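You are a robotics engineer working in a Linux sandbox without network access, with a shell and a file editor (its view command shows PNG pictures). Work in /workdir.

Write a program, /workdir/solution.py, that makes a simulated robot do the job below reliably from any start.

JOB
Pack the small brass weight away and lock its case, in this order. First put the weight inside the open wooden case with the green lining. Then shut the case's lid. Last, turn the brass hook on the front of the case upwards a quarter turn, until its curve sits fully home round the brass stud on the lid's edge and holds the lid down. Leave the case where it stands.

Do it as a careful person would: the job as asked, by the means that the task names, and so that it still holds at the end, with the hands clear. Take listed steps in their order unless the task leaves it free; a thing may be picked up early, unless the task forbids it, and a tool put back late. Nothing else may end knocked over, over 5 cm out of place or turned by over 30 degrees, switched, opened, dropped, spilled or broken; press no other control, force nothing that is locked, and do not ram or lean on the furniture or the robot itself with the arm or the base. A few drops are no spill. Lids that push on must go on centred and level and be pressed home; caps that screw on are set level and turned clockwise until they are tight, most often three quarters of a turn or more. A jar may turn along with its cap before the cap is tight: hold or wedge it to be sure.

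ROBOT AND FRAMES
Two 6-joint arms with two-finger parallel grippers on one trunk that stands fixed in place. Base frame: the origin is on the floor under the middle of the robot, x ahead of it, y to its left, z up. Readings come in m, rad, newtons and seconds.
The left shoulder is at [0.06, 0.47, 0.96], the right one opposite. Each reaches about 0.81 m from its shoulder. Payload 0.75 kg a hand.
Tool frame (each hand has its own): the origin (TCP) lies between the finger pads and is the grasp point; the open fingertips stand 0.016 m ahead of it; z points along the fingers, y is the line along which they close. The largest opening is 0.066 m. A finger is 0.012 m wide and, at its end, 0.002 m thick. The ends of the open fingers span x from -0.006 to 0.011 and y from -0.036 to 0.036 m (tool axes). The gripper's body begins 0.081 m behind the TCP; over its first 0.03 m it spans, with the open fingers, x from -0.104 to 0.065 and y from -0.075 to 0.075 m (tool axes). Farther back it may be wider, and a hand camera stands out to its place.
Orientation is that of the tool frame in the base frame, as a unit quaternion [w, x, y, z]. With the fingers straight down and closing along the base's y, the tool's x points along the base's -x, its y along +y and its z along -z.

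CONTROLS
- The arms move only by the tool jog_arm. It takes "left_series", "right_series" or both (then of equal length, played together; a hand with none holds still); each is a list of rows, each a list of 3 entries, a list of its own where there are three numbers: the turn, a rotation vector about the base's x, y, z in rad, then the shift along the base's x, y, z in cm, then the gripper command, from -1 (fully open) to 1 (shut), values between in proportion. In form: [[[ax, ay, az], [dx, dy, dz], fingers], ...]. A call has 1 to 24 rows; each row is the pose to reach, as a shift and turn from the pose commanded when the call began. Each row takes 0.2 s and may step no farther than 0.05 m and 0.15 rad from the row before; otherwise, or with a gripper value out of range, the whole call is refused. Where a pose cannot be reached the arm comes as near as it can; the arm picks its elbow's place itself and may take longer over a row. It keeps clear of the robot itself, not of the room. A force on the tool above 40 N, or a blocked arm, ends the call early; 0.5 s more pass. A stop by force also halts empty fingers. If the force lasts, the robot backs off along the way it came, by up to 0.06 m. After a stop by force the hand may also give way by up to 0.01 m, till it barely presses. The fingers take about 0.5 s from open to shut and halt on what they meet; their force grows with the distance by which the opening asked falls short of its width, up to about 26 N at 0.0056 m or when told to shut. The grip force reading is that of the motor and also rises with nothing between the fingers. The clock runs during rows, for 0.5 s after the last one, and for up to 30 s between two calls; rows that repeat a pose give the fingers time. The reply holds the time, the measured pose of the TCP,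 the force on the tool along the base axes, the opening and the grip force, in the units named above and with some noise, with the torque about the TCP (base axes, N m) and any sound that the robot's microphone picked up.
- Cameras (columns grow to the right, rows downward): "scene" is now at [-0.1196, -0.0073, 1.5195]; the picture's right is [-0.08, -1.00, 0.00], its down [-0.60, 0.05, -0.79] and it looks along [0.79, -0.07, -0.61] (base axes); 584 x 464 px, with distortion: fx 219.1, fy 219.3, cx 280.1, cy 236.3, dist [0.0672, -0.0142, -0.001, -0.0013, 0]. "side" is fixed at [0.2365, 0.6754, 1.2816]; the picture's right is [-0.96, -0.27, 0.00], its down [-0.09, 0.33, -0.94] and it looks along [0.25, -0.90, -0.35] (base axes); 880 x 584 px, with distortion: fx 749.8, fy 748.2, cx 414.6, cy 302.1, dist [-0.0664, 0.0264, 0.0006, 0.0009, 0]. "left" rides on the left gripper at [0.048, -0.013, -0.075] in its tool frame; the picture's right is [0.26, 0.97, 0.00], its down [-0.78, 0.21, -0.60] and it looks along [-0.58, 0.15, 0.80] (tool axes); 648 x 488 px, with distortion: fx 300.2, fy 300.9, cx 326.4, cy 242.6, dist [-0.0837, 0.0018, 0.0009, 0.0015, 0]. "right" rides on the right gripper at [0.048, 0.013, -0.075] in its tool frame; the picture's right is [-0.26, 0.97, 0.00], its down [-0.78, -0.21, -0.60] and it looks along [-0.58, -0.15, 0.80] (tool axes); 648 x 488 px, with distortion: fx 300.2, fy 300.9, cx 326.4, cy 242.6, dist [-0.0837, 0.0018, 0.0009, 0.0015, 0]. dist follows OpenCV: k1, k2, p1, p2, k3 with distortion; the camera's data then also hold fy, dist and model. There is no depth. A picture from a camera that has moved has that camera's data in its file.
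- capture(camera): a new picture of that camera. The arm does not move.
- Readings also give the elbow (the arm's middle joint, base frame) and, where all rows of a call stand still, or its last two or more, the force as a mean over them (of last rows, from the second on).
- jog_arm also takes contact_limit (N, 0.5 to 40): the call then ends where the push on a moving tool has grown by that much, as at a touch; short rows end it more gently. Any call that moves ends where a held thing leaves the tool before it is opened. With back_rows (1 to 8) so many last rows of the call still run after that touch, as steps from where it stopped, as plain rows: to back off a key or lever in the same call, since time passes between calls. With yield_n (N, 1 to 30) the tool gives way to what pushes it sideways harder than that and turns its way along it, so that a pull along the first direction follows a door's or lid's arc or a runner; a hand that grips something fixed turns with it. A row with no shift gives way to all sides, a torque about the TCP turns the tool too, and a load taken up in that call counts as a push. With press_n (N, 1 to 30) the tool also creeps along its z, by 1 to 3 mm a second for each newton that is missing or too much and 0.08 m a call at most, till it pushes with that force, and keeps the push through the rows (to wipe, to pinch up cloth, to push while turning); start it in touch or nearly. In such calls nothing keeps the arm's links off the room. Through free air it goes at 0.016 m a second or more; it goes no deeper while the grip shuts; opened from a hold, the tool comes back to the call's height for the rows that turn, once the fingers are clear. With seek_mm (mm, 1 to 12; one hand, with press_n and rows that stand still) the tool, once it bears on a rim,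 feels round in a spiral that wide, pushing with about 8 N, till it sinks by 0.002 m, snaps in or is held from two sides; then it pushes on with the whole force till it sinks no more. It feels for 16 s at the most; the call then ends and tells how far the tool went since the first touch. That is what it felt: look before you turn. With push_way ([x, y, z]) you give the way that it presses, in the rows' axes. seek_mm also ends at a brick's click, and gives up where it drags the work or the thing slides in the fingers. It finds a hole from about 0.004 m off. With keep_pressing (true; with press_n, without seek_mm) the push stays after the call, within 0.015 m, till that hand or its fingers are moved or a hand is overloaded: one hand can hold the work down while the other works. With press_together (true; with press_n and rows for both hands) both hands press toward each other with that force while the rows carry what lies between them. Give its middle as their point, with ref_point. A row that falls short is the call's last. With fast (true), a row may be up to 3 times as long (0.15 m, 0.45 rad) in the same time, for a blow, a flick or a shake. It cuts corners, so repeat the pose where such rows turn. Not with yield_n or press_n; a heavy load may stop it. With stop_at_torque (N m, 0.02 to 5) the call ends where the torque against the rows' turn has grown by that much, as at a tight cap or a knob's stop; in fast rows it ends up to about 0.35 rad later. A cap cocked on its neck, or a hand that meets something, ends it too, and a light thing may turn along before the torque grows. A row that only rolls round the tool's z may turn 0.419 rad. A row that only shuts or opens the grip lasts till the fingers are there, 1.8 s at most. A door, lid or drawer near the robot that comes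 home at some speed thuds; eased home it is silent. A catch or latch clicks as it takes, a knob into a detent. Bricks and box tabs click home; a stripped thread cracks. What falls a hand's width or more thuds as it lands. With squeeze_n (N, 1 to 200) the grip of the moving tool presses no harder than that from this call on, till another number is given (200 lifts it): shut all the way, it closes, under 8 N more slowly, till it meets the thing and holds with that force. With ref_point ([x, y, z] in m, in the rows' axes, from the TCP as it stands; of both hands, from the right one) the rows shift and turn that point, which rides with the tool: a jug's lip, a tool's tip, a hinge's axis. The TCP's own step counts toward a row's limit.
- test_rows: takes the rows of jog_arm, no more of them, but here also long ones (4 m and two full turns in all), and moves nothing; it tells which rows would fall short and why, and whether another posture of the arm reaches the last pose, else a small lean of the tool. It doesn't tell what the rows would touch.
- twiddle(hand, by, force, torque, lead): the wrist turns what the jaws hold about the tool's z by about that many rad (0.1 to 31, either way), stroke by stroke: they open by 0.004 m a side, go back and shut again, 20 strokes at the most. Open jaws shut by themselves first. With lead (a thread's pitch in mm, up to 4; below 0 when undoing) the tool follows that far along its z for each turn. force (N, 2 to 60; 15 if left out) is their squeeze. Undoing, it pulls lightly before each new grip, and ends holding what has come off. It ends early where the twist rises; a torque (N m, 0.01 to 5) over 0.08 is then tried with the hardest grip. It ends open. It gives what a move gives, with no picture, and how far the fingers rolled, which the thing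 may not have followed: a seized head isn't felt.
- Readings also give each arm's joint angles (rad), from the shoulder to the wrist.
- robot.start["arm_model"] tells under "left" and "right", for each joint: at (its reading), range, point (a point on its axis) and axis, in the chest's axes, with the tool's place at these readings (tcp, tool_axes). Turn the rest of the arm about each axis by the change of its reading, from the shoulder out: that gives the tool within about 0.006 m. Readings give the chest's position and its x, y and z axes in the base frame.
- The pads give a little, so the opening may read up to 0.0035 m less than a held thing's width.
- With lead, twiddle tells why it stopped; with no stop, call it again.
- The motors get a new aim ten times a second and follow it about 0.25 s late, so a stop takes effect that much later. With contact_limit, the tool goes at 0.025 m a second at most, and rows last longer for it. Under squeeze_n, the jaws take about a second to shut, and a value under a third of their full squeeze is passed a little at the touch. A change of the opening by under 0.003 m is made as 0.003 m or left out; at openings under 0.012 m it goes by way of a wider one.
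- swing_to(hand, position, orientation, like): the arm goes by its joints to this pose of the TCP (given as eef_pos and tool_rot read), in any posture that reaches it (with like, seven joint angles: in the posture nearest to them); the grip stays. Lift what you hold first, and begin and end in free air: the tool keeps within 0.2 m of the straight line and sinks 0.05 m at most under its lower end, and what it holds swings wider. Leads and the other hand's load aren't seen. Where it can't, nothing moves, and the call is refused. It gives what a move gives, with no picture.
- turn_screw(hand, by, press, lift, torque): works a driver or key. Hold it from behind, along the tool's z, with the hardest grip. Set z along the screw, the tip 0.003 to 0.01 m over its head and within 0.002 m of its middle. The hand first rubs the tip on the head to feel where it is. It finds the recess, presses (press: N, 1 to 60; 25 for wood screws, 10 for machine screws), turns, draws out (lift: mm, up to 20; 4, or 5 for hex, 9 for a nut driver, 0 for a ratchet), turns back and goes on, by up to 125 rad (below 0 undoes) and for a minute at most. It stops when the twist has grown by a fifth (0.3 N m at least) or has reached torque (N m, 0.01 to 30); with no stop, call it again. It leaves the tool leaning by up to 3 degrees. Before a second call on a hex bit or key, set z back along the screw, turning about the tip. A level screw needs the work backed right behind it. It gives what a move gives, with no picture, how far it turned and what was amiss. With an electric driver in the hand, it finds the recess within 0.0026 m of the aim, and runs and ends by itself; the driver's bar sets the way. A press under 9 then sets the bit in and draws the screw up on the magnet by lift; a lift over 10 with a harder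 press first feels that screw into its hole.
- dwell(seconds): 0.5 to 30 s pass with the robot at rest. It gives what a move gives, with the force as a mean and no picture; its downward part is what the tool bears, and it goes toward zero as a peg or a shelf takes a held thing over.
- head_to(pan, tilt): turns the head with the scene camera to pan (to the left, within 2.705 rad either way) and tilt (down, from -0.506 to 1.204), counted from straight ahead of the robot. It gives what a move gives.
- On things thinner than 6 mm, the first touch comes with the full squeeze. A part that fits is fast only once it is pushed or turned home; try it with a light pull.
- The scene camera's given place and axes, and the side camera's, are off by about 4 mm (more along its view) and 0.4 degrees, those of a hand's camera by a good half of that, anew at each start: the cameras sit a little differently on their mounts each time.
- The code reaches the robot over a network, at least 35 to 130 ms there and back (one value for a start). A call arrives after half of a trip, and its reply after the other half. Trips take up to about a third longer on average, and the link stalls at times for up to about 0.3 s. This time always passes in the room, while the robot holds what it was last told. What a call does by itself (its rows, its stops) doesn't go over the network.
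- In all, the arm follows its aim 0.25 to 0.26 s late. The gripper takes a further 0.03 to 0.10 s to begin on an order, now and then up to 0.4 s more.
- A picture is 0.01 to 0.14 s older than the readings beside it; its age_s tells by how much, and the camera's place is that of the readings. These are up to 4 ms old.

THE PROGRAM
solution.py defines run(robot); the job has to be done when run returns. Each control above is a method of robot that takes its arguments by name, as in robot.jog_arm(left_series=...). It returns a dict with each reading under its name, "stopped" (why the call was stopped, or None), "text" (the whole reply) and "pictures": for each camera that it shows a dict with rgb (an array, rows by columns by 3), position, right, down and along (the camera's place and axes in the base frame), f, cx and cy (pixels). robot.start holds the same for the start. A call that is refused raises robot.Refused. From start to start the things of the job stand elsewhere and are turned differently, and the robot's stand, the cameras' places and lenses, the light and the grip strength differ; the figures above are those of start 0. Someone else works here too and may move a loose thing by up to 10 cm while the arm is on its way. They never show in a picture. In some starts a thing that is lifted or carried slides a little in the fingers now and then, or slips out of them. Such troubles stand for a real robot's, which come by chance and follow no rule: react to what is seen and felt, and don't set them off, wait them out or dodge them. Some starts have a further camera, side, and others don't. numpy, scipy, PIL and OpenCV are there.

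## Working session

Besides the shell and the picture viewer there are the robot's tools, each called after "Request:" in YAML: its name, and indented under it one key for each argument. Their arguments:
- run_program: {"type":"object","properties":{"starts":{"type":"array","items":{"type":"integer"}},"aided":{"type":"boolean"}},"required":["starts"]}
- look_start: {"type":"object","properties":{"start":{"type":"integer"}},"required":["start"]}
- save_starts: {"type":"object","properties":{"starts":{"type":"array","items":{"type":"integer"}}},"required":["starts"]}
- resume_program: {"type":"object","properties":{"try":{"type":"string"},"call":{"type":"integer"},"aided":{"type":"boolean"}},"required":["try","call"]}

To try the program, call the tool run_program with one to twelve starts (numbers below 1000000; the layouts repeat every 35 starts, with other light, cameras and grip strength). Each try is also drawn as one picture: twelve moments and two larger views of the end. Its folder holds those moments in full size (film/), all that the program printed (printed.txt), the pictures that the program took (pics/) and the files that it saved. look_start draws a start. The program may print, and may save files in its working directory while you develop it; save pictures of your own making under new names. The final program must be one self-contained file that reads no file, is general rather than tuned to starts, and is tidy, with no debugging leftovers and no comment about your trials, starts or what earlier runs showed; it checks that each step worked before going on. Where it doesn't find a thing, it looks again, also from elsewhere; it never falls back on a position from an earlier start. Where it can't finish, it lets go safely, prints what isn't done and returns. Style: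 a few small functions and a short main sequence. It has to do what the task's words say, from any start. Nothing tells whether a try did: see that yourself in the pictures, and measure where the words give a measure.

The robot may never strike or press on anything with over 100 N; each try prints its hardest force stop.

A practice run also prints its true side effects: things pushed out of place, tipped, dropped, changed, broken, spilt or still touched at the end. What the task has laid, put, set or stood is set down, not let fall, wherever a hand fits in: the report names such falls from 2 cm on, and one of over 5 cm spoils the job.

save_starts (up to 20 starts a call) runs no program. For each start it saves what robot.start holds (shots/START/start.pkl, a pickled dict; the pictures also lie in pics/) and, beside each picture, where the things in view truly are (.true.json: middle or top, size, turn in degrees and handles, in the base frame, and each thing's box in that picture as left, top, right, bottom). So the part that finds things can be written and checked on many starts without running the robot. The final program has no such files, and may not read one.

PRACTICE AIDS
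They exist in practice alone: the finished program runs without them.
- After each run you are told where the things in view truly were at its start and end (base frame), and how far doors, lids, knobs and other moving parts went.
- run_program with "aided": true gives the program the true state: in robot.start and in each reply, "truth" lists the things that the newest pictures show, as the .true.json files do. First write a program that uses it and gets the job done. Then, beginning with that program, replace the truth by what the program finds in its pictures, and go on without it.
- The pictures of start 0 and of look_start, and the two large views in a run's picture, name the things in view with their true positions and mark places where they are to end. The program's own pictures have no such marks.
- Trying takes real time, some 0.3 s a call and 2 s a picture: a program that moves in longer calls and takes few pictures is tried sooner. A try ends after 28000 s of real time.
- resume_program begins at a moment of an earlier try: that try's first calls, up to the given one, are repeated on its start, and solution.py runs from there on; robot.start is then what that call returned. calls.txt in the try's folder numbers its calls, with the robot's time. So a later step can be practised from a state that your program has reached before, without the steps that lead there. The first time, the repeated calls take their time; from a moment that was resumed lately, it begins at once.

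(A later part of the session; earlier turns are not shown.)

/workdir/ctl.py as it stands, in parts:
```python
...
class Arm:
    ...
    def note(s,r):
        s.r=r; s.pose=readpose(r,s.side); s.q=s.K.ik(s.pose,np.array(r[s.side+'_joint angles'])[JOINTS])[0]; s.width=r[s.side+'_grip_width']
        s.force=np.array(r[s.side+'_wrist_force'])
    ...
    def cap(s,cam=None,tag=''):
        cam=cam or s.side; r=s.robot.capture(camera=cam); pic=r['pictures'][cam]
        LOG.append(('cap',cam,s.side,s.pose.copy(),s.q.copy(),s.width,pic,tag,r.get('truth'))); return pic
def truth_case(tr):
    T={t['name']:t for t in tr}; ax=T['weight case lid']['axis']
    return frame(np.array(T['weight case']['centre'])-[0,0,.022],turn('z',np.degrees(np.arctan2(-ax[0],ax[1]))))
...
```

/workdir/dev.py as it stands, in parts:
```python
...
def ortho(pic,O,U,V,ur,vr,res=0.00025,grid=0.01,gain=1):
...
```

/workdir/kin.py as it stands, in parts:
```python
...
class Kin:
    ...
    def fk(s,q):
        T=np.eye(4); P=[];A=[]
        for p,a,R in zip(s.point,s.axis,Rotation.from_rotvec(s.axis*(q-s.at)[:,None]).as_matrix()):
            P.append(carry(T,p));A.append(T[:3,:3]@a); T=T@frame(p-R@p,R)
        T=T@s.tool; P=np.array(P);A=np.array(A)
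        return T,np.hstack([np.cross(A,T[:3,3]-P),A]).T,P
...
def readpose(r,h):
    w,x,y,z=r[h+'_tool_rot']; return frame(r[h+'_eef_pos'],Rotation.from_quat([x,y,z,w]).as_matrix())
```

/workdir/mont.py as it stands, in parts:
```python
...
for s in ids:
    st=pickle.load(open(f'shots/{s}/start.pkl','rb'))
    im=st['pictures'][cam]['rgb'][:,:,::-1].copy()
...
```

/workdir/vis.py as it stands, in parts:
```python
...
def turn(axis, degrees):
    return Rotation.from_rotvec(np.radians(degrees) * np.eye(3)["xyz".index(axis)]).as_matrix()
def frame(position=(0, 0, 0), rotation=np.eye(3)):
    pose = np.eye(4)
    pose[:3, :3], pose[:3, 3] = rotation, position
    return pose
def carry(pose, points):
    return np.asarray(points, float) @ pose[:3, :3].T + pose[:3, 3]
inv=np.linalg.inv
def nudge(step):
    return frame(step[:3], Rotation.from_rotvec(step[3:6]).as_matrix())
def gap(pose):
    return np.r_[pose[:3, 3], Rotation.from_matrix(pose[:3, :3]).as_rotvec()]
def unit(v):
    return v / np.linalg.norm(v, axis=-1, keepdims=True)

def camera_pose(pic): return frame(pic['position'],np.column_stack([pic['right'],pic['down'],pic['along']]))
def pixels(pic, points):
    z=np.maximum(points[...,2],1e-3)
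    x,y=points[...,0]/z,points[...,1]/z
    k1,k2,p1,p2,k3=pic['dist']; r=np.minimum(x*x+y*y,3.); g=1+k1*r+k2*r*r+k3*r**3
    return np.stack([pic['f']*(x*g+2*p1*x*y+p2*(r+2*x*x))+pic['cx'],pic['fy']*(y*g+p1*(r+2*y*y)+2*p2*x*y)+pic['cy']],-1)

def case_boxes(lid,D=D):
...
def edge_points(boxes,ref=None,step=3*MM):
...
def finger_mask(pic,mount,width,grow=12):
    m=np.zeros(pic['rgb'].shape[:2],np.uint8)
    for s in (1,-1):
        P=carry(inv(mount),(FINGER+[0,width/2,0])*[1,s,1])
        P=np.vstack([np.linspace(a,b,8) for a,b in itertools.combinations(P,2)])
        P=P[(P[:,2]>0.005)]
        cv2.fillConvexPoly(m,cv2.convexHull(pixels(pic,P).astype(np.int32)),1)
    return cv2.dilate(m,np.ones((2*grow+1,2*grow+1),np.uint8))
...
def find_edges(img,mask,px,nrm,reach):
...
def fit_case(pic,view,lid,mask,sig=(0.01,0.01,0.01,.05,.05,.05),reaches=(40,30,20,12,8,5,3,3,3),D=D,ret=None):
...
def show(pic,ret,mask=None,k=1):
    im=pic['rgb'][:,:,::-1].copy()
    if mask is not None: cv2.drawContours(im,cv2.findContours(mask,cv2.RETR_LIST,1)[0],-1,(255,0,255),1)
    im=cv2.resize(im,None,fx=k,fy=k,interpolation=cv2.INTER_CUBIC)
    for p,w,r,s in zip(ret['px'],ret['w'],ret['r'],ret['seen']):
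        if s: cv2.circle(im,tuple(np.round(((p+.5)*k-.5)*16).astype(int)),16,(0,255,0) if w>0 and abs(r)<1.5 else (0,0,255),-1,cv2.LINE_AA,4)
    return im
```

View /workdir/v/a.png

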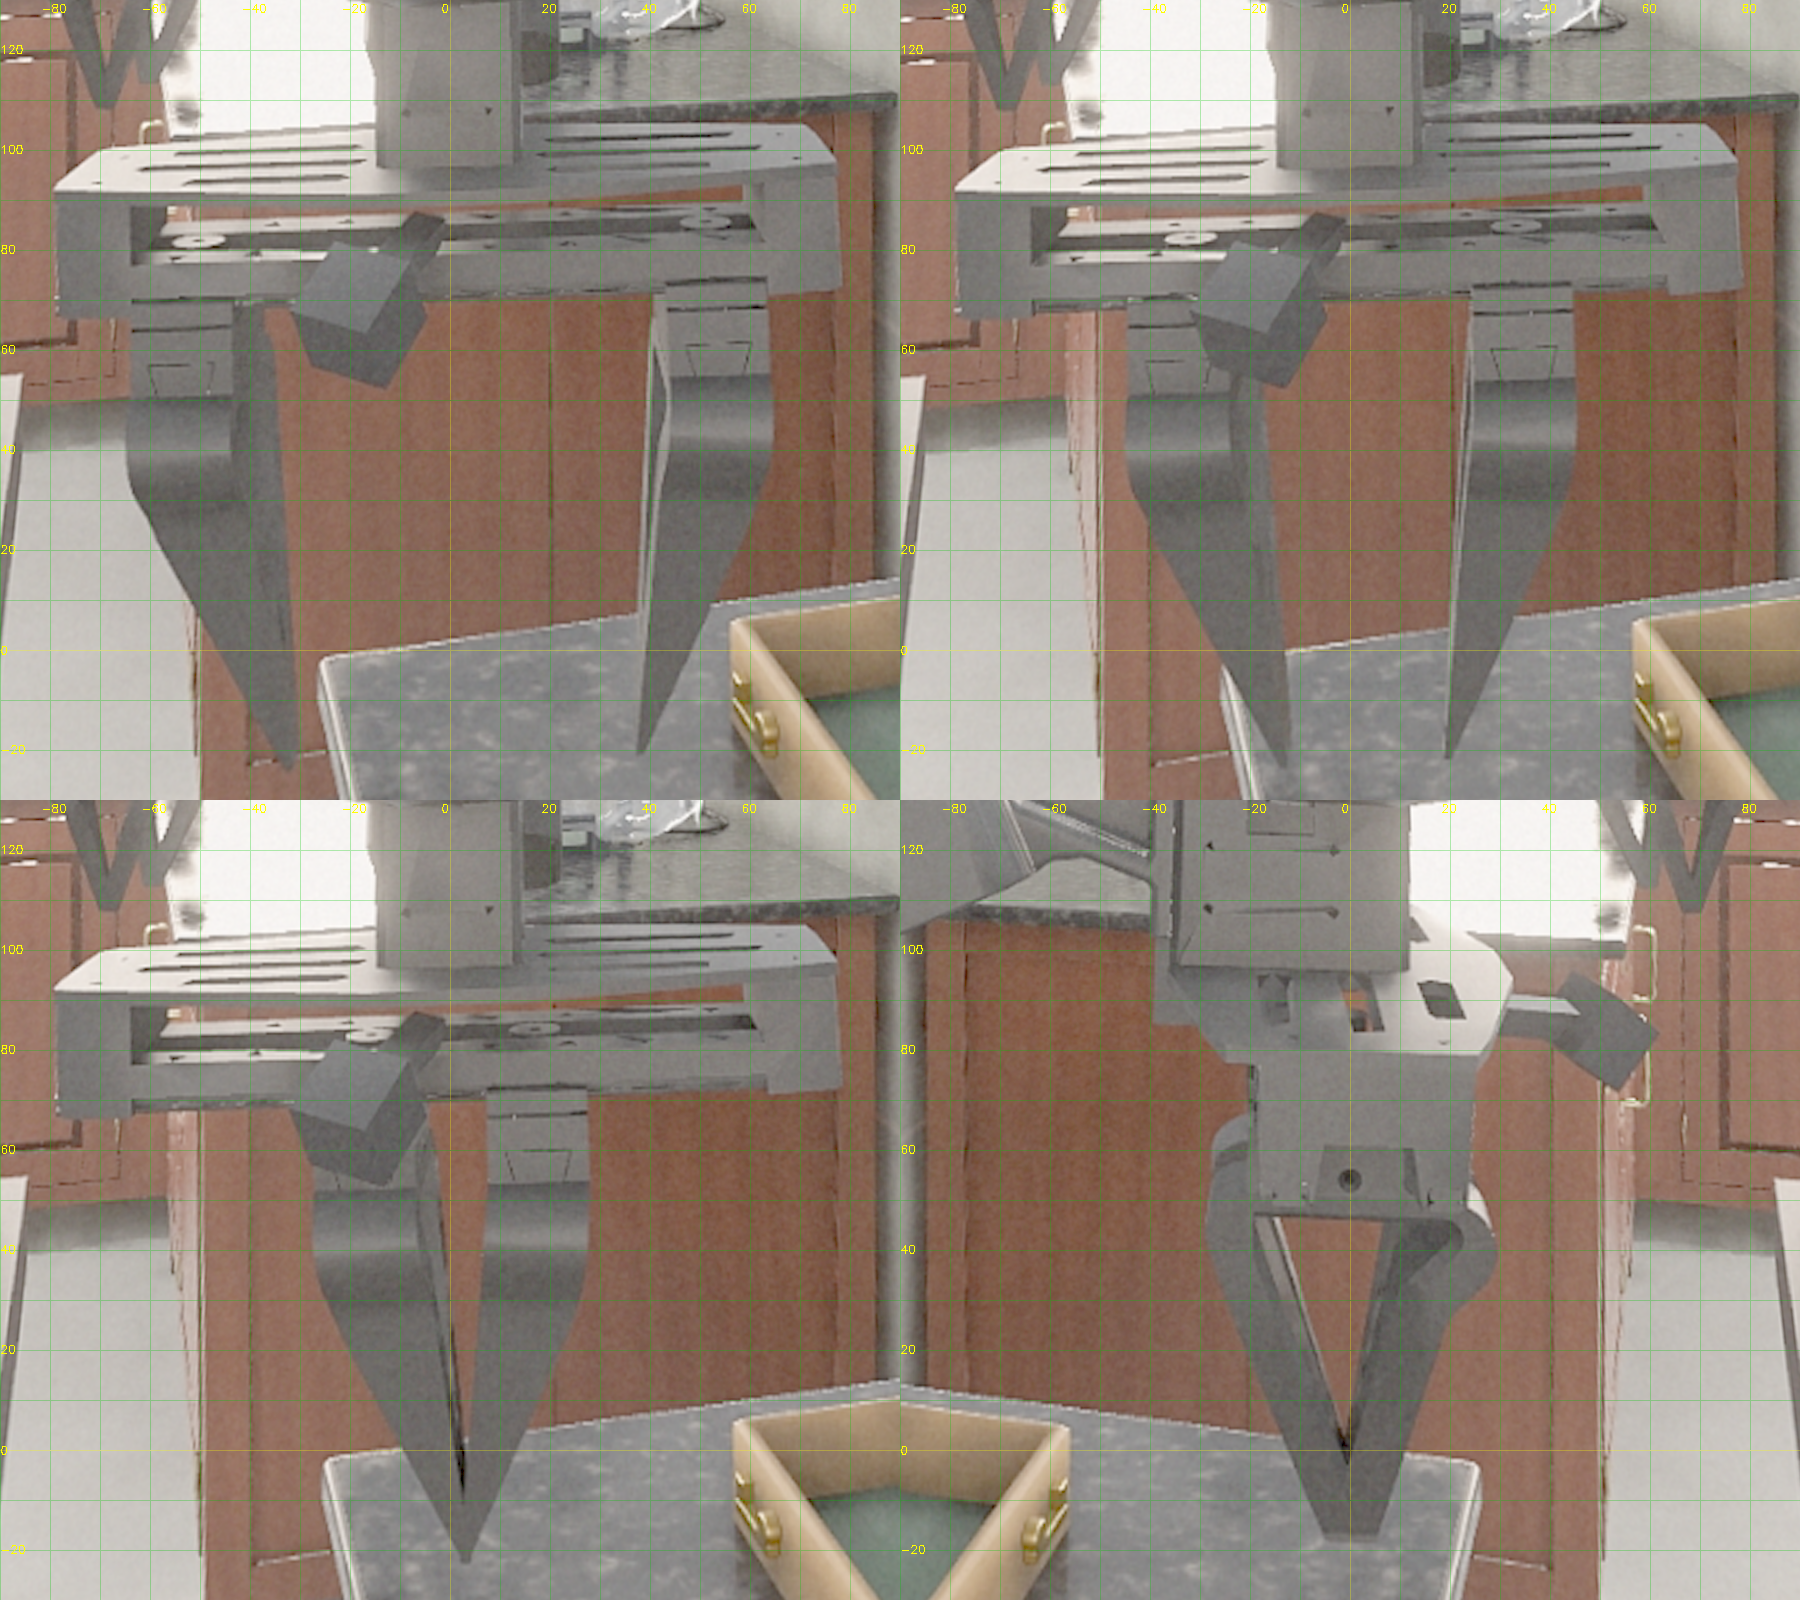

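```bash
cd /workdir; cat > dims.py <<'E'
from ctl import *
from scipy.optimize import least_squares
import vis,sys,glob
views=[]
for f in sorted(glob.glob('runs/005_*/log.pkl')):
    st,log=pickle.load(open(f,'rb')); C=truth_case(st['truth'])
    for l in log:
        if l[0]=='cap' and l[7]=='case':
            pic=l[6]; cam=camera_pose(pic); mount=inv(l[3])@cam
            views.append(dict(pic=pic,m=finger_mask(pic,mount,l[5],8),v=inv(cam)@C,tool=l[3],C=C,mount=mount,side=l[2],q=l[4],f=f))
Dd=dict(D); keys=['wall','floor','lidl','lidw','hx','hz','ly0','ly1','lz0','lz1','H','X']
for rnd in range(4):
    for V in views:
        V['ret']={}; V['v'],V['qual'],n=fit_case(V['pic'],V['v'],100,V['m'],D=Dd,ret=V['ret'],**({} if rnd==0 else dict(reaches=(5,3,3),sig=(.03,)*3+(.2,)*3)))
    ref=case_boxes(100,Dd)
    def resid(d,V,y):
        R=V['ret']; P=d[R['idx']]
        return ((pixels(V['pic'],carry(nudge(y)@V['v'],P))-R['goal'])*R['nrm']).sum(1)
    P0=edge_points(ref)[0]; Ps=[edge_points(case_boxes(100,{**Dd,k:Dd[k]+.01}),ref)[0] for k in keys]
    H=np.eye(len(keys))*1;g=np.zeros(len(keys))
    for V in views:
        z=np.zeros(6); r=resid(P0,V,z); W=V['ret']['w']/(1+(r/.7)**2)
        Jp=np.column_stack([(resid(P0,V,e*1e-5)-r)/1e-5 for e in np.eye(6)]); Jd=np.column_stack([(resid(P,V,z)-r)/.01 for P in Ps])
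        A=Jp.T@(Jp*W[:,None]); B=Jp.T@(Jd*W[:,None]); H+=Jd.T@(Jd*W[:,None])-B.T@np.linalg.solve(A,B); g+=Jd.T@(W*r)-B.T@np.linalg.solve(A,Jp.T@(W*r))
    dd=-np.linalg.solve(H,g)
    for k,x in zip(keys,dd): Dd[k]+=x
    print({k:round(float(Dd[k]),2) for k in keys},np.mean([V['qual'] for V in views]).round(3))
for V in views:
    tt=V['C']@inv(V['v'])@inv(V['mount']); r=V['ret']['r'][V['ret']['w']>0]
    print(V['f'][9:16],V['side'][0],round(V['qual'],2),np.median(np.abs(r)).round(2),(gap(inv(V['tool'])@tt)*[1e3,1e3,1e3,57.3,57.3,57.3]).round(1),(tt-V['tool'])[:3,3].round(4)*1e3)
pickle.dump(views,open('views.pkl','wb'))
E
python3 dims.py | sed 's/  */ /g'
```

```text
{'wall': 7.97, 'floor': 7.56, 'lidl': 109.78, 'lidw': 100.01, 'hx': 56.51, 'hz': 43.73, 'ly0': 20.45, 'ly1': 89.71, 'lz0': 11.87, 'lz1': 30.71, 'H': 42.32, 'X': 54.74} 0.874
{'wall': 7.92, 'floor': 7.58, 'lidl': 109.36, 'lidw': 100.08, 'hx': 57.0, 'hz': 44.06, 'ly0': 20.01, 'ly1': 90.37, 'lz0': 11.84, 'lz1': 30.56, 'H': 42.17, 'X': 54.75} 0.905
{'wall': 7.9, 'floor': 7.62, 'lidl': 109.06, 'lidw': 100.09, 'hx': 57.15, 'hz': 44.32, 'ly0': 19.84, 'ly1': 90.57, 'lz0': 11.82, 'lz1': 30.51, 'H': 42.12, 'X': 54.72} 0.912
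{'wall': 7.9, 'floor': 7.61, 'lidl': 108.8, 'lidw': 100.04, 'hx': 56.95, 'hz': 44.61, 'ly0': 19.78, 'ly1': 90.67, 'lz0': 11.81, 'lz1': 30.5, 'H': 42.11, 'X': 54.76} 0.907
start0/ l 0.96 0.12 [-1.5 -2.6 0.1 -2.6 -1.2 2.7] [ 0.5 -2.9 0.2]
start0/ l 0.91 0.11 [-0.8 -4.3 0.2 -1.8 -1.6 3.7] [-0.3 -4.4 0.2]
start0/ l 0.91 0.14 [ 0.4 -5.5 2.3 -1.4 -0.3 4.5] [-2.4 -5. -2.1]
start0/ l 0.9 0.12 [ 0.1 -7.1 -0.5 -0.4 -2. 4.3] [-1.6 -7. 0.3]
start0/ l 0.9 0.17 [ 0.7 -8.8 -0.1 -0.3 -1.2 4.6] [-3.5 -8.1 -0.4]
start0/ l 0.91 0.16 [ 0. -6.7 -0.3 -0.7 -1.5 4.4] [-1.9 -6.4 0.2]
start0/ l 0.85 0.15 [-0.7 -5.6 0.6 -1.3 0.2 4.1] [-1.9 -5.3 -0.1]
start0/ r 0.95 0.11 [-2. -2.2 -0.8 -0.2 1.4 0.1] [ 2.5 -1.5 1.1]
start0/ r 0.96 0.08 [-1.7 -3.4 2.2 0.2 1.2 0.3] [ 3.2 -2.6 -1.3]
start0/ r 0.88 0.1 [ 0.1 -4.8 2. 0.2 0.7 0.8] [ 3.7 -3.4 -1.7]
start0/ r 0.93 0.08 [-1.3 -5.3 4.4 0.8 0.8 0.4] [ 4.7 -4.5 -2.5]
start0/ r 0.83 0.05 [-0.6 -6.1 2.7 0.7 1. 0.7] [ 4.3 -4.9 -1.4]
start0/ r 0.89 0.13 [-1. -5.2 3.6 0.3 1. 0.5] [ 4.3 -4.3 -2.1]
start0/ r 0.91 0.19 [-1.4 -4.3 1.7 -0.3 1.4 0.8] [ 4. -2.7 -0.7]
start11 l 0.97 0.09 [ 1.7 -0.2 -5.6 4.1 3.2 -0.3] [-2.6 0.7 5.2]
start11 l 0.97 0.1 [ 1.5 4.6 -1.4 2.5 3.5 -1.7] [-0.7 5. 0.6]
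start11 l 0.9 0.16 [ 0.1 7.7 -3.7 2. 1. -3.6] [2.6 7.5 3. ]
start11 l 0.92 0.14 [ 2.9 11. 1.9 -0.2 3.9 -2.3] [ 1. 11. -3.3]
start11 l 0.97 0.12 [ 2.5 13.9 0.4 -0.1 3.1 -3. ] [ 3.4 13.5 -2. ]
start11 l 0.94 0.18 [ 2. 10.1 0.7 1.1 3.4 -2.6] [ 1.5 10. -1.7]
start11 l 0.86 0.13 [-2.3 8. -3.3 2.7 1.6 -3.2] [4. 6.9 4.1]
start11 r 0.96 0.13 [ 1.1 12.6 -4.3 -2.3 -0.9 2.9] [-6. 11.2 4. ]
start11 r 0.92 0.07 [ 2.2 11.6 -4.3 -2.2 -0.5 3.2] [-6.7 10.3 3. ]
start11 r 0.91 0.08 [-1.3 10.8 -4.8 -1.6 -1.7 3.4] [-7.6 7.9 4.7]
start11 r 0.94 0.11 [ 5.8 10.6 -4.5 -1.8 0.5 3.3] [-9.1 9.1 -0.3]
start11 r 0.85 0.06 [ 5.3 10.5 -5.7 -1.9 0.6 3.3] [-10.9 7.2 0.2]
start11 r 0.92 0.18 [ 3.6 10.4 -5.9 -2.3 0.2 3.2] [-8.9 8.4 2.2]
start11 r 0.88 0.18 [-2.9 9.8 -6.1 -1.8 -1.1 3.6] [-5.9 8. 6.6]
start16 l 0.96 0.11 [-6.2 10.2 -3.1 -1.2 1.6 1.5] [9.7 6.5 4.1]
start16 l 0.97 0.1 [-6.8 9.7 0.1 -1.3 1.2 1.8] [9.5 6.6 2.8]
start16 l 0.92 0.12 [-2.2 8.2 1.6 -0.4 1.7 2.1] [ 7.5 4.3 -0.1]
start16 l 0.94 0.14 [-10.4 9.6 1.6 -1.7 -0.2 2. ] [11.4 6.5 5.5]
start16 l 0.88 0.18 [-9.2 10.8 2.2 -1.8 -0.1 2. ] [12.1 5.9 5. ]
start16 l 0.91 0.19 [-8.7 10.7 1.9 -1.4 0.5 1.7] [11.4 6.8 4.2]
start16 l 0.87 0.14 [-4.1 7.8 0.8 -0.1 2.3 1.8] [7.8 3.9 1.7]
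start16 r 0.97 0.13 [-10.4 9.4 -1.9 2.3 -5.4 -5.8] [ 7.7 11.3 3.7]
start16 r 0.92 0.1 [-8.3 13.7 -4.6 0.3 -5.6 -7.4] [ 3.7 14.4 7.6]
start16 r 0.95 0.11 [-9. 18.8 -2.2 0.1 -3.6 -9.5] [-3.3 19.4 7. ]
start16 r 0.96 0.14 [-5. 21.3 -9.4 -2.6 -5. -8.2] [-3.2 21.2 10.4]
start16 r 0.66 0.21 [ 0.3 6.3 -13.2 -2.9 -4. -8.9] [-10.7 4.1 9.2]
start16 r 0.66 0.12 [ -3.2 1.2 -10.9 -1.5 -5. -8.5] [-4.7 0.5 10.4]
start16 r 0.89 0.16 [-10. 17.2 -3.8 0.8 -3.4 -8.9] [-0.9 18.3 8.8]
```

```bash
cd /workdir; cat > z.py <<'E'
from ctl import *
from scipy.optimize import least_squares
views=pickle.load(open('views.pkl','rb'))
np.set_printoptions(precision=1,suppress=True,linewidth=170)
for f in sorted({V['f'] for V in views}):
    st,_=pickle.load(open(f,'rb'))
    for side in ('left','right'):
        K=Kin(st,side); Vs=[V for V in views if V['f']==f and V['side']==side and V['qual']>.7]
        def res(x):
            out=[]
            for V in Vs:
                cam=K.fk(V['q']+x[:6])[0]@V['mount']@nudge(x[6:12])
                out.append(gap(V['v']@inv(V['C'])@cam)*[1e3,1e3,1e3,150,150,150])
            return np.r_[np.ravel(out),x[6:9]/.002*.3,x[9:12]/.004*.3,x[:6]/.05*.3]
        r=least_squares(res,np.zeros(12))
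        print(f[9:16],side,'dq(mrad)',r.x[:6]*1e3,'mount',r.x[6:]*1e3,'rms',np.sqrt((r.fun[:-12].reshape(-1,6)**2).mean(0)))
ims=[show(V['pic'],V['ret'],V['m'])[::-1,::-1] for V in [views[i] for i in (4,6,20,39,40,41)]]
cv2.imwrite('v/a.png',np.vstack([np.hstack(ims[:3]),np.hstack(ims[3:])]))
E
python3 z.py | sed 's/  */ /g'
```

```text
start0/ left dq(mrad) [ 16.4 12.2 -9.8 -43.7 6.3 -25.1] mount [-1.5 -0.5 -1.3 -6.7 4.2 3.6] rms [0.7 1.3 0.4 0.6 0.4 0.4]
start0/ right dq(mrad) [-11.9 6.1 -5.8 19.1 11.6 -11.2] mount [ 0.9 2.1 -0.1 1.3 1.1 0.6] rms [0.5 0.9 0.7 0.6 0.4 0.2]
start11 left dq(mrad) [-31.3 -9.2 7.1 94.8 -11.3 -44.3] mount [ 1.8 3.5 -2. -0. -2.9 -2.3] rms [0.3 0.6 0.5 0.4 0.2 0.2]
start11 right dq(mrad) [ 1. -5.3 7.7 21.8 -36. 43.9] mount [ 4.2 -0.3 -4.7 -5.7 1.5 0.6] rms [0.6 1. 0.3 0.6 0.3 0.3]
start16 left dq(mrad) [ -6. 12.8 -19.5 -11.6 41.6 -31.1] mount [ 2.4 6.5 2.3 6.4 -9.2 -7.1] rms [0.7 1.2 0.5 0.5 0.3 0.4]
start16 right dq(mrad) [ 38.9 13.9 -10.4 -101.5 -19.4 -48.6] mount [ 2.9 3.4 1.4 -4.7 0.5 -0.7] rms [0.7 1.1 0.2 0.5 0.2 0.4]
```

View /workdir/v/a.png

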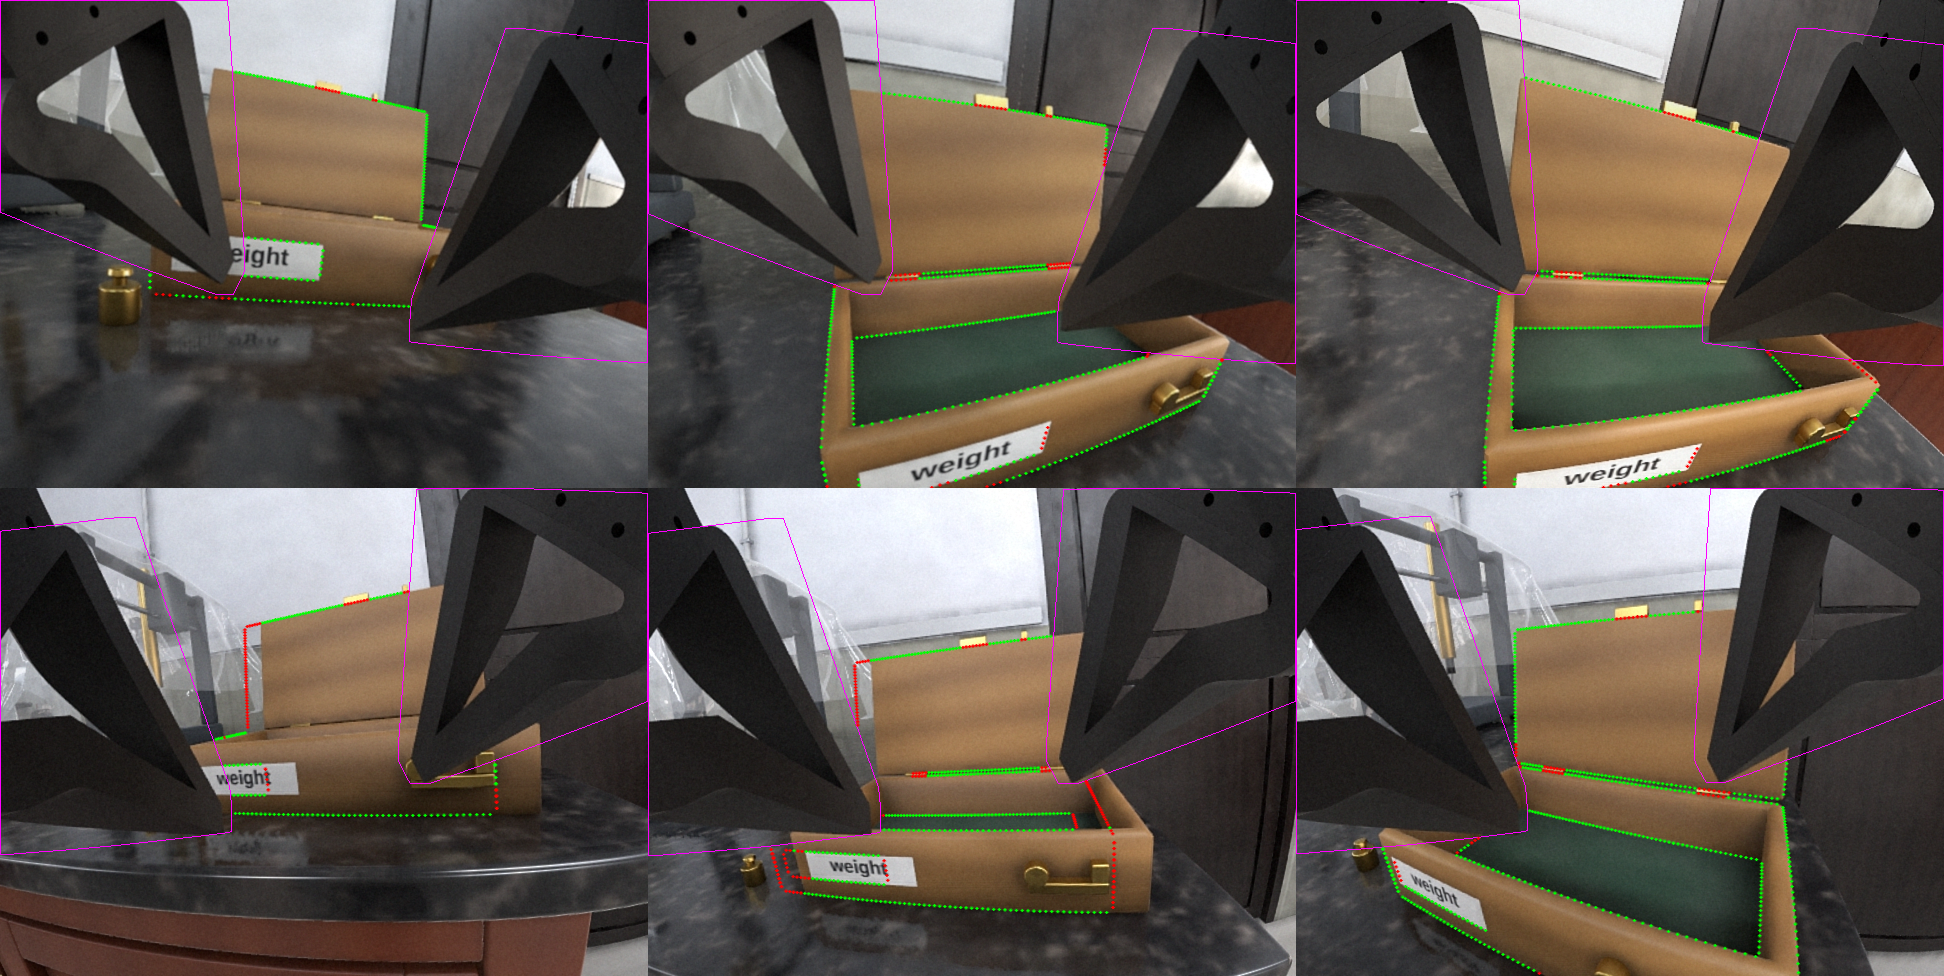

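```bash
cd /workdir; cat > z.py <<'E'
from ctl import *
st,log=pickle.load(open('runs/005_start11/log.pkl','rb'))
c=[l for l in log if l[0]=='cap' and l[7]=='fingers' and l[1]=='right']
ims=[]
for l in (c[1],c[3],c[4],c[5]):
    im=l[6]['rgb'][::-1,::-1,::-1][190:360,180:460]
    im=(255*(im/255.)**.6).astype(np.uint8)
    ims.append(cv2.resize(im,None,fx=3,fy=3,interpolation=cv2.INTER_CUBIC))
cv2.imwrite('v/a.png',np.vstack([np.hstack(ims[:2]),np.hstack(ims[2:])]))
E
python3 z.py
```

```text
(no output)
```

View /workdir/v/a.png

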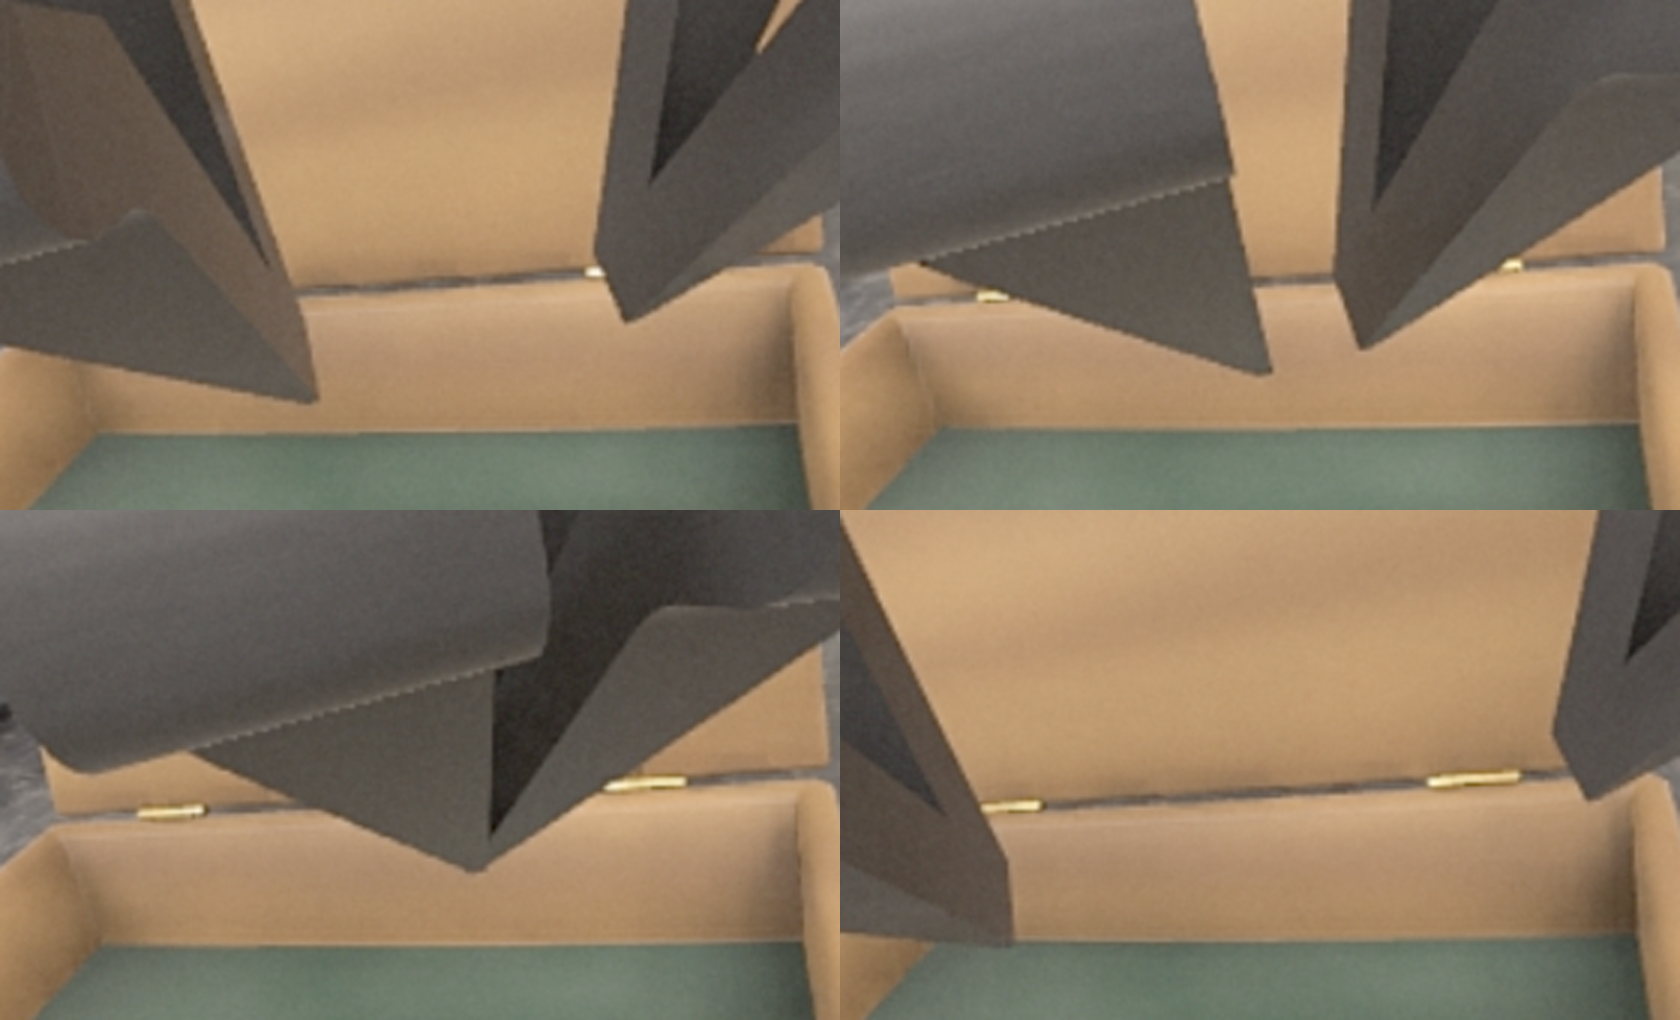

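```bash
cd /workdir; cat > fing.py <<'E'
from ctl import *
import glob
from scipy.optimize import least_squares
from scipy.sparse import lil_matrix
obs=[];keys=[]
for f in sorted(glob.glob('runs/005_*/log.pkl')):
    st,log=pickle.load(open(f,'rb'))
    for l in log:
        if l[0]=='cap' and l[7]=='fingers' and l[5]>.03:
            k=(f,l[1]); 
            if k not in keys: keys.append(k)
            obs.append(dict(pic=l[6],w=l[5],k=keys.index(k),side=l[1]))
mounts={'left':[],'right':[]}
for s in range(35):
    st=pickle.load(open(f'shots/{s}/start.pkl','rb'))
    for h in ('left','right'):
        mounts[h].append(gap(inv(readpose(st,h))@camera_pose(st['pictures'][h])))
        if s in (0,11,16): continue
        keys.append((s,h)); obs.append(dict(pic=st['pictures'][h],w=st[h+'_grip_width'],k=len(keys)-1,side=h))
print({h:(np.mean(m,0)*1e3,np.std(m,0)*1e3) for h,m in mounts.items()})
M={h:nudge(np.mean(m,0)) for h,m in mounts.items()}
g=np.array([-2,0,16, 8,0,16, -18,3,-25, 20,20,-20, 1.])
def pts(g,w):
    A,B,C,Dd=g[:12].reshape(4,3)*MM; B2=B+[0,g[12]*MM,0]
    segs=[(C,A,24),(A,B,6),(B2,Dd,24)]; P=[];T=[]
    for a,b,n in segs: P.append(np.linspace(a,b,n+2)[1:-1]); T.append(np.tile(unit(b-a),(n,1)))
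    P=np.vstack(P)+[0,w/2,0];T=np.vstack(T)
    return np.vstack([P,P*[1,-1,1]]),np.vstack([T,T*[1,-1,1]]),np.repeat([1,-1],len(P))
X=np.zeros((len(keys),6))
for o in obs: o['img']=60*np.log(cv2.GaussianBlur(o['pic']['rgb'].astype(np.float32).mean(2),(0,0),.7)+30)*1.5; o['m']=np.zeros(o['img'].shape,np.uint8)
for reach in (20,14,8,5,3,3):
    for o in obs:
        V=inv(M[o['side']]@nudge(X[o['k']])); P,T,sg=pts(g,o['w']); px=pixels(o['pic'],carry(V,P)); t=unit(pixels(o['pic'],carry(V,P+T*1e-4))-px)
        n=np.c_[-t[:,1],t[:,0]]*sg[:,None]
        inside=pixels(o['pic'],carry(V,np.c_[0*sg+.003,(o['w']/2+.004)*sg,0*sg]))
        n*=-np.sign(((inside-px)*n).sum(1))[:,None]
        d,w,seen=find_edges(o['img'],o['m'],px,n,reach); o.update(goal=px+d[:,None]*n,n=n,wt=w)
    def res(x):
        gg=x[:13]; Y=x[13:].reshape(-1,6); out=[]
        for o in obs:
            V=inv(M[o['side']]@nudge(Y[o['k']]*1e-3)); out.append(((pixels(o['pic'],carry(V,pts(gg,o['w'])[0]))-o['goal'])*o['n']).sum(1)*np.sqrt(o['wt'])/max(reach/5,.5))
        return np.r_[np.concatenate(out),(Y/[2.5,2.5,3.5,4,4,4]).ravel()*.5,(gg[8]+25)*10,(gg[11]+20)*10,(gg[12]-1)*.5]
    S=lil_matrix((len(obs)*108+X.size+3,13+X.size))
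    for i,o in enumerate(obs): S[i*108:i*108+108,:13]=1; S[i*108:i*108+108,13+6*o['k']:19+6*o['k']]=1
    for i in range(X.size): S[len(obs)*108+i,13+i]=1
    S[-3:,:13]=1
    r=least_squares(res,np.r_[g,X.ravel()*1e3],jac_sparsity=S,loss='soft_l1',max_nfev=25)
    g=r.x[:13];X=r.x[13:].reshape(-1,6)*1e-3
    print(reach,g,np.median(np.abs(r.fun)))
print(X[:6]*1e3); print('mean',X.mean(0)*1e3,'std',X.std(0)*1e3,'max',np.abs(X).max(0)*1e3)
E
time python3 fing.py
```

```text
{'left': (array([  47.82,  -12.71,  -74.09, -543.79, -418.22, 1264.58]), array([0.58, 0.42, 0.24, 1.1 , 1.63, 1.19])), 'right': (array([  47.72,   12.55,  -74.65, -447.97, -582.68, 1759.45]), array([0.33, 0.47, 0.15, 1.23, 1.4 , 1.24]))}
20 [ -1.37   0.2   16.71   8.41  -0.21  16.84 -16.3    4.31 -24.99  14.89  39.09 -20.01  -4.3 ] 0.24047565005059862
14 [ -1.08   0.01  17.73   9.93   0.01  17.89 -15.97   4.07 -25.    12.75  39.56 -20.   -10.21] 0.21099069522577263
8 [ -0.93  -0.09  17.3    8.25   0.14  17.92 -15.76   4.04 -25.01  15.58  22.58 -20.     1.11] 0.18896272885945364
5 [ -0.5   -0.15  16.79   8.3    0.27  17.88 -15.48   4.04 -25.    17.13  17.12 -20.     2.  ] 0.19326770409923422
3 [ -0.22  -0.16  16.03   8.7    0.16  16.82 -15.08   4.01 -25.    16.96  17.19 -19.99   2.58] 0.20976033035928277
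3 [ -0.27  -0.15  16.4    8.63   0.2   17.24 -15.2    4.02 -25.    17.03  16.93 -20.01   2.82] 0.18431847532182352
[[ 0.05 -1.69 -1.87 -4.2  -3.7   1.12]
 [ 0.23 -1.51  0.49 -4.98 -0.32 -3.35]
 [-1.16  0.68  0.21 -8.65  0.21 -1.58]
 [ 3.05 -0.85 -1.29 -3.23  5.53 -0.94]
 [ 0.49  2.14  0.58 -7.66 -4.52 -3.76]
 [-0.19  0.87  2.83 -7.79  3.32  3.94]]
mean [-0.22  0.03 -0.11  1.29  5.44  1.24] std [ 2.93  2.25  3.   11.14 22.48 16.98] max [ 14.68  11.24  11.87  69.81 126.64 111.33]
real	0m35.610s
user	0m35.467s
sys	0m0.268s
```

```bash
cd /workdir; python3 - <<'E'
s=open('fing.py').read()
s=s.replace("if s in (0,11,16): continue","continue").replace("jac_sparsity=S,","").replace("max_nfev=25","max_nfev=12").replace("(20,14,8,5,3,3)","(12,8,5,3,3,2)")
s=s.replace("g=np.array([-2,0,16, 8,0,16, -18,3,-25, 20,20,-20, 1.])","g=np.array([-.3,0,16, 8.6,0,16, -15.2,4,-25, 17,17,-20, 1.])")
s=s.replace("(gg[12]-1)*.5]","(gg[12]-1)*.5,(gg[2]-16)*3,(gg[5]-16)*3]").replace("+3,13+X","+5,13+X").replace("print({h:","0 and print({h:")
s+='''
ims=[]
for o in obs[::3]:
    V=inv(M[o['side']]@nudge(X[o['k']])); px=pixels(o['pic'],carry(V,pts(g,o['w'])[0])); r=((px-o['goal'])*o['n']).sum(1)
    ims.append(show(o['pic'],dict(px=px,w=o['wt'],r=r*2,seen=r*0+1))[::-1,::-1][80:400])
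cv2.imwrite('v/a.png',np.vstack([np.hstack(ims[:3]),np.hstack(ims[3:6])]))
'''
open('fing.py','w').write(s)
E
time python3 fing.py
```

```text
12 [  0.06  -0.04  15.99   9.88   0.2   16.06 -15.01   4.18 -25.    16.94  16.86 -20.     0.78] 0.07991413268804301
8 [  0.64  -0.11  15.96  10.3    0.18  16.05 -14.26   4.01 -25.    17.44  17.29 -20.     1.45] 0.08579584774425113
5 [  0.6   -0.12  15.95  10.25   0.09  16.06 -14.31   4.02 -25.    17.49  17.17 -20.     1.69] 0.1224538427152112
3 [  0.55  -0.12  15.96  10.23   0.    16.05 -14.45   4.05 -25.    17.43  17.38 -20.     1.92] 0.18497770727152035
3 [  0.55  -0.12  15.95  10.22   0.    16.06 -14.45   4.05 -25.    17.43  17.37 -20.     1.93] 0.18299074506769125
2 [  0.54  -0.12  15.96  10.21  -0.02  16.04 -14.47   4.06 -25.    17.43  17.38 -20.     2.  ] 0.21082170052675922
[[-0.09 -1.69 -2.65  0.45 -0.05  2.06]
 [ 0.35 -1.48 -0.31  0.26 -3.69 -4.12]
 [-1.3   0.81 -0.56 -2.12  4.04 -0.18]
 [ 3.25 -0.87 -2.04  1.41  1.26 -1.68]
 [ 0.37  2.35 -0.17  0.04 -1.   -2.26]
 [-0.04  0.96  2.08 -1.48 -0.59  2.92]]
mean [ 0.42  0.01 -0.61 -0.24 -0.   -0.54] std [1.38 1.47 1.51 1.2  2.34 2.45] max [3.25 2.35 2.65 2.12 4.04 4.12]
real	0m4.800s
user	0m8.080s
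sys	0m0.099s
```

View /workdir/v/a.png

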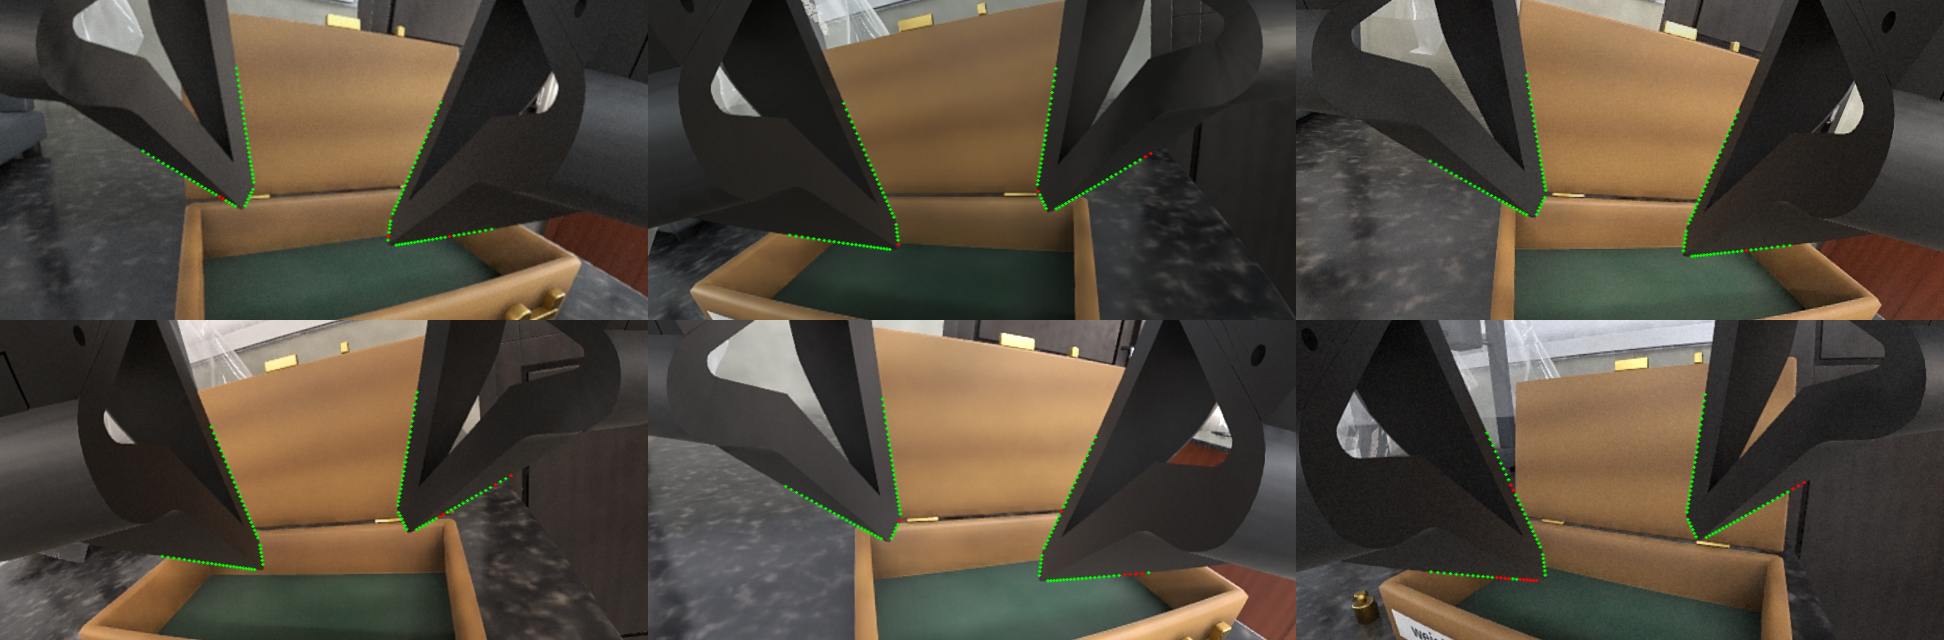

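```bash
cd /workdir
cat > z.py <<'E'
from ctl import *
from dev import ortho
views=pickle.load(open('views.pkl','rb'))
def P(V):
    c=inv(V['v']); print(c[:3,3]*1e3); return {**V['pic'],'position':c[:3,3],'right':c[:3,0],'down':c[:3,1],'along':c[:3,2]}
ims=[]
X,Y,Z=np.eye(3)
for i,x in ((11,-.0605),(9,-.0605),(13,-.0605)):
    ims.append(ortho(P(views[i]),[x,-.045,.026],-Y,Z,(-.015,.045),(-.025,.02),res=.0001,grid=.005,gain=1.3)[:450,:600])
L=frame([.055,0,.044],turn('y',100))
for i in (13,6,20):
    ims.append(ortho(P(views[i]),carry(L,[-.11,0,.005]),-Y,-L[:3,0],(-.02,.055),(-.02,.03625),res=.000125,grid=.005,gain=1.)[:450,:600])
ims.append(ortho(P(views[4]),[-.084,.101,0],-unit(np.cross(Z,[-.084,.101,0]-inv(views[4]['v'])[:3,3])),Z,(-.02,.02),(-.004,.026),res=.04/600,grid=.002,gain=1.3)[:450,:600])
ims.append(ortho(P(views[13]),[0,-.045,.026],-Y,X,(-.015,.045),(-.08,-.035),res=.0001,grid=.005,gain=1.3)[:450,:600])
ims.append(ortho(P(views[6]),[-.0605,-.045,.026],-Y,Z,(-.015,.045),(-.025,.02),res=.0001,grid=.005,gain=1.3)[:450,:600])
cv2.imwrite('v/a.png',np.vstack([np.hstack(ims[i:i+3]) for i in (0,3,6)]))
E
python3 z.py
```

```text
[-192.1916  -61.0987   60.7941]
[-190.7122 -129.3936  118.8476]
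[-112.2423  -91.3592  133.1483]
[-112.2423  -91.3592  133.1483]
[-119.0149   86.4435  129.524 ]
[-111.8502   96.4192  138.2078]
[-199.2949   55.4544   50.9176]
[-112.2423  -91.3592  133.1483]
[-119.0149   86.4435  129.524 ]
```

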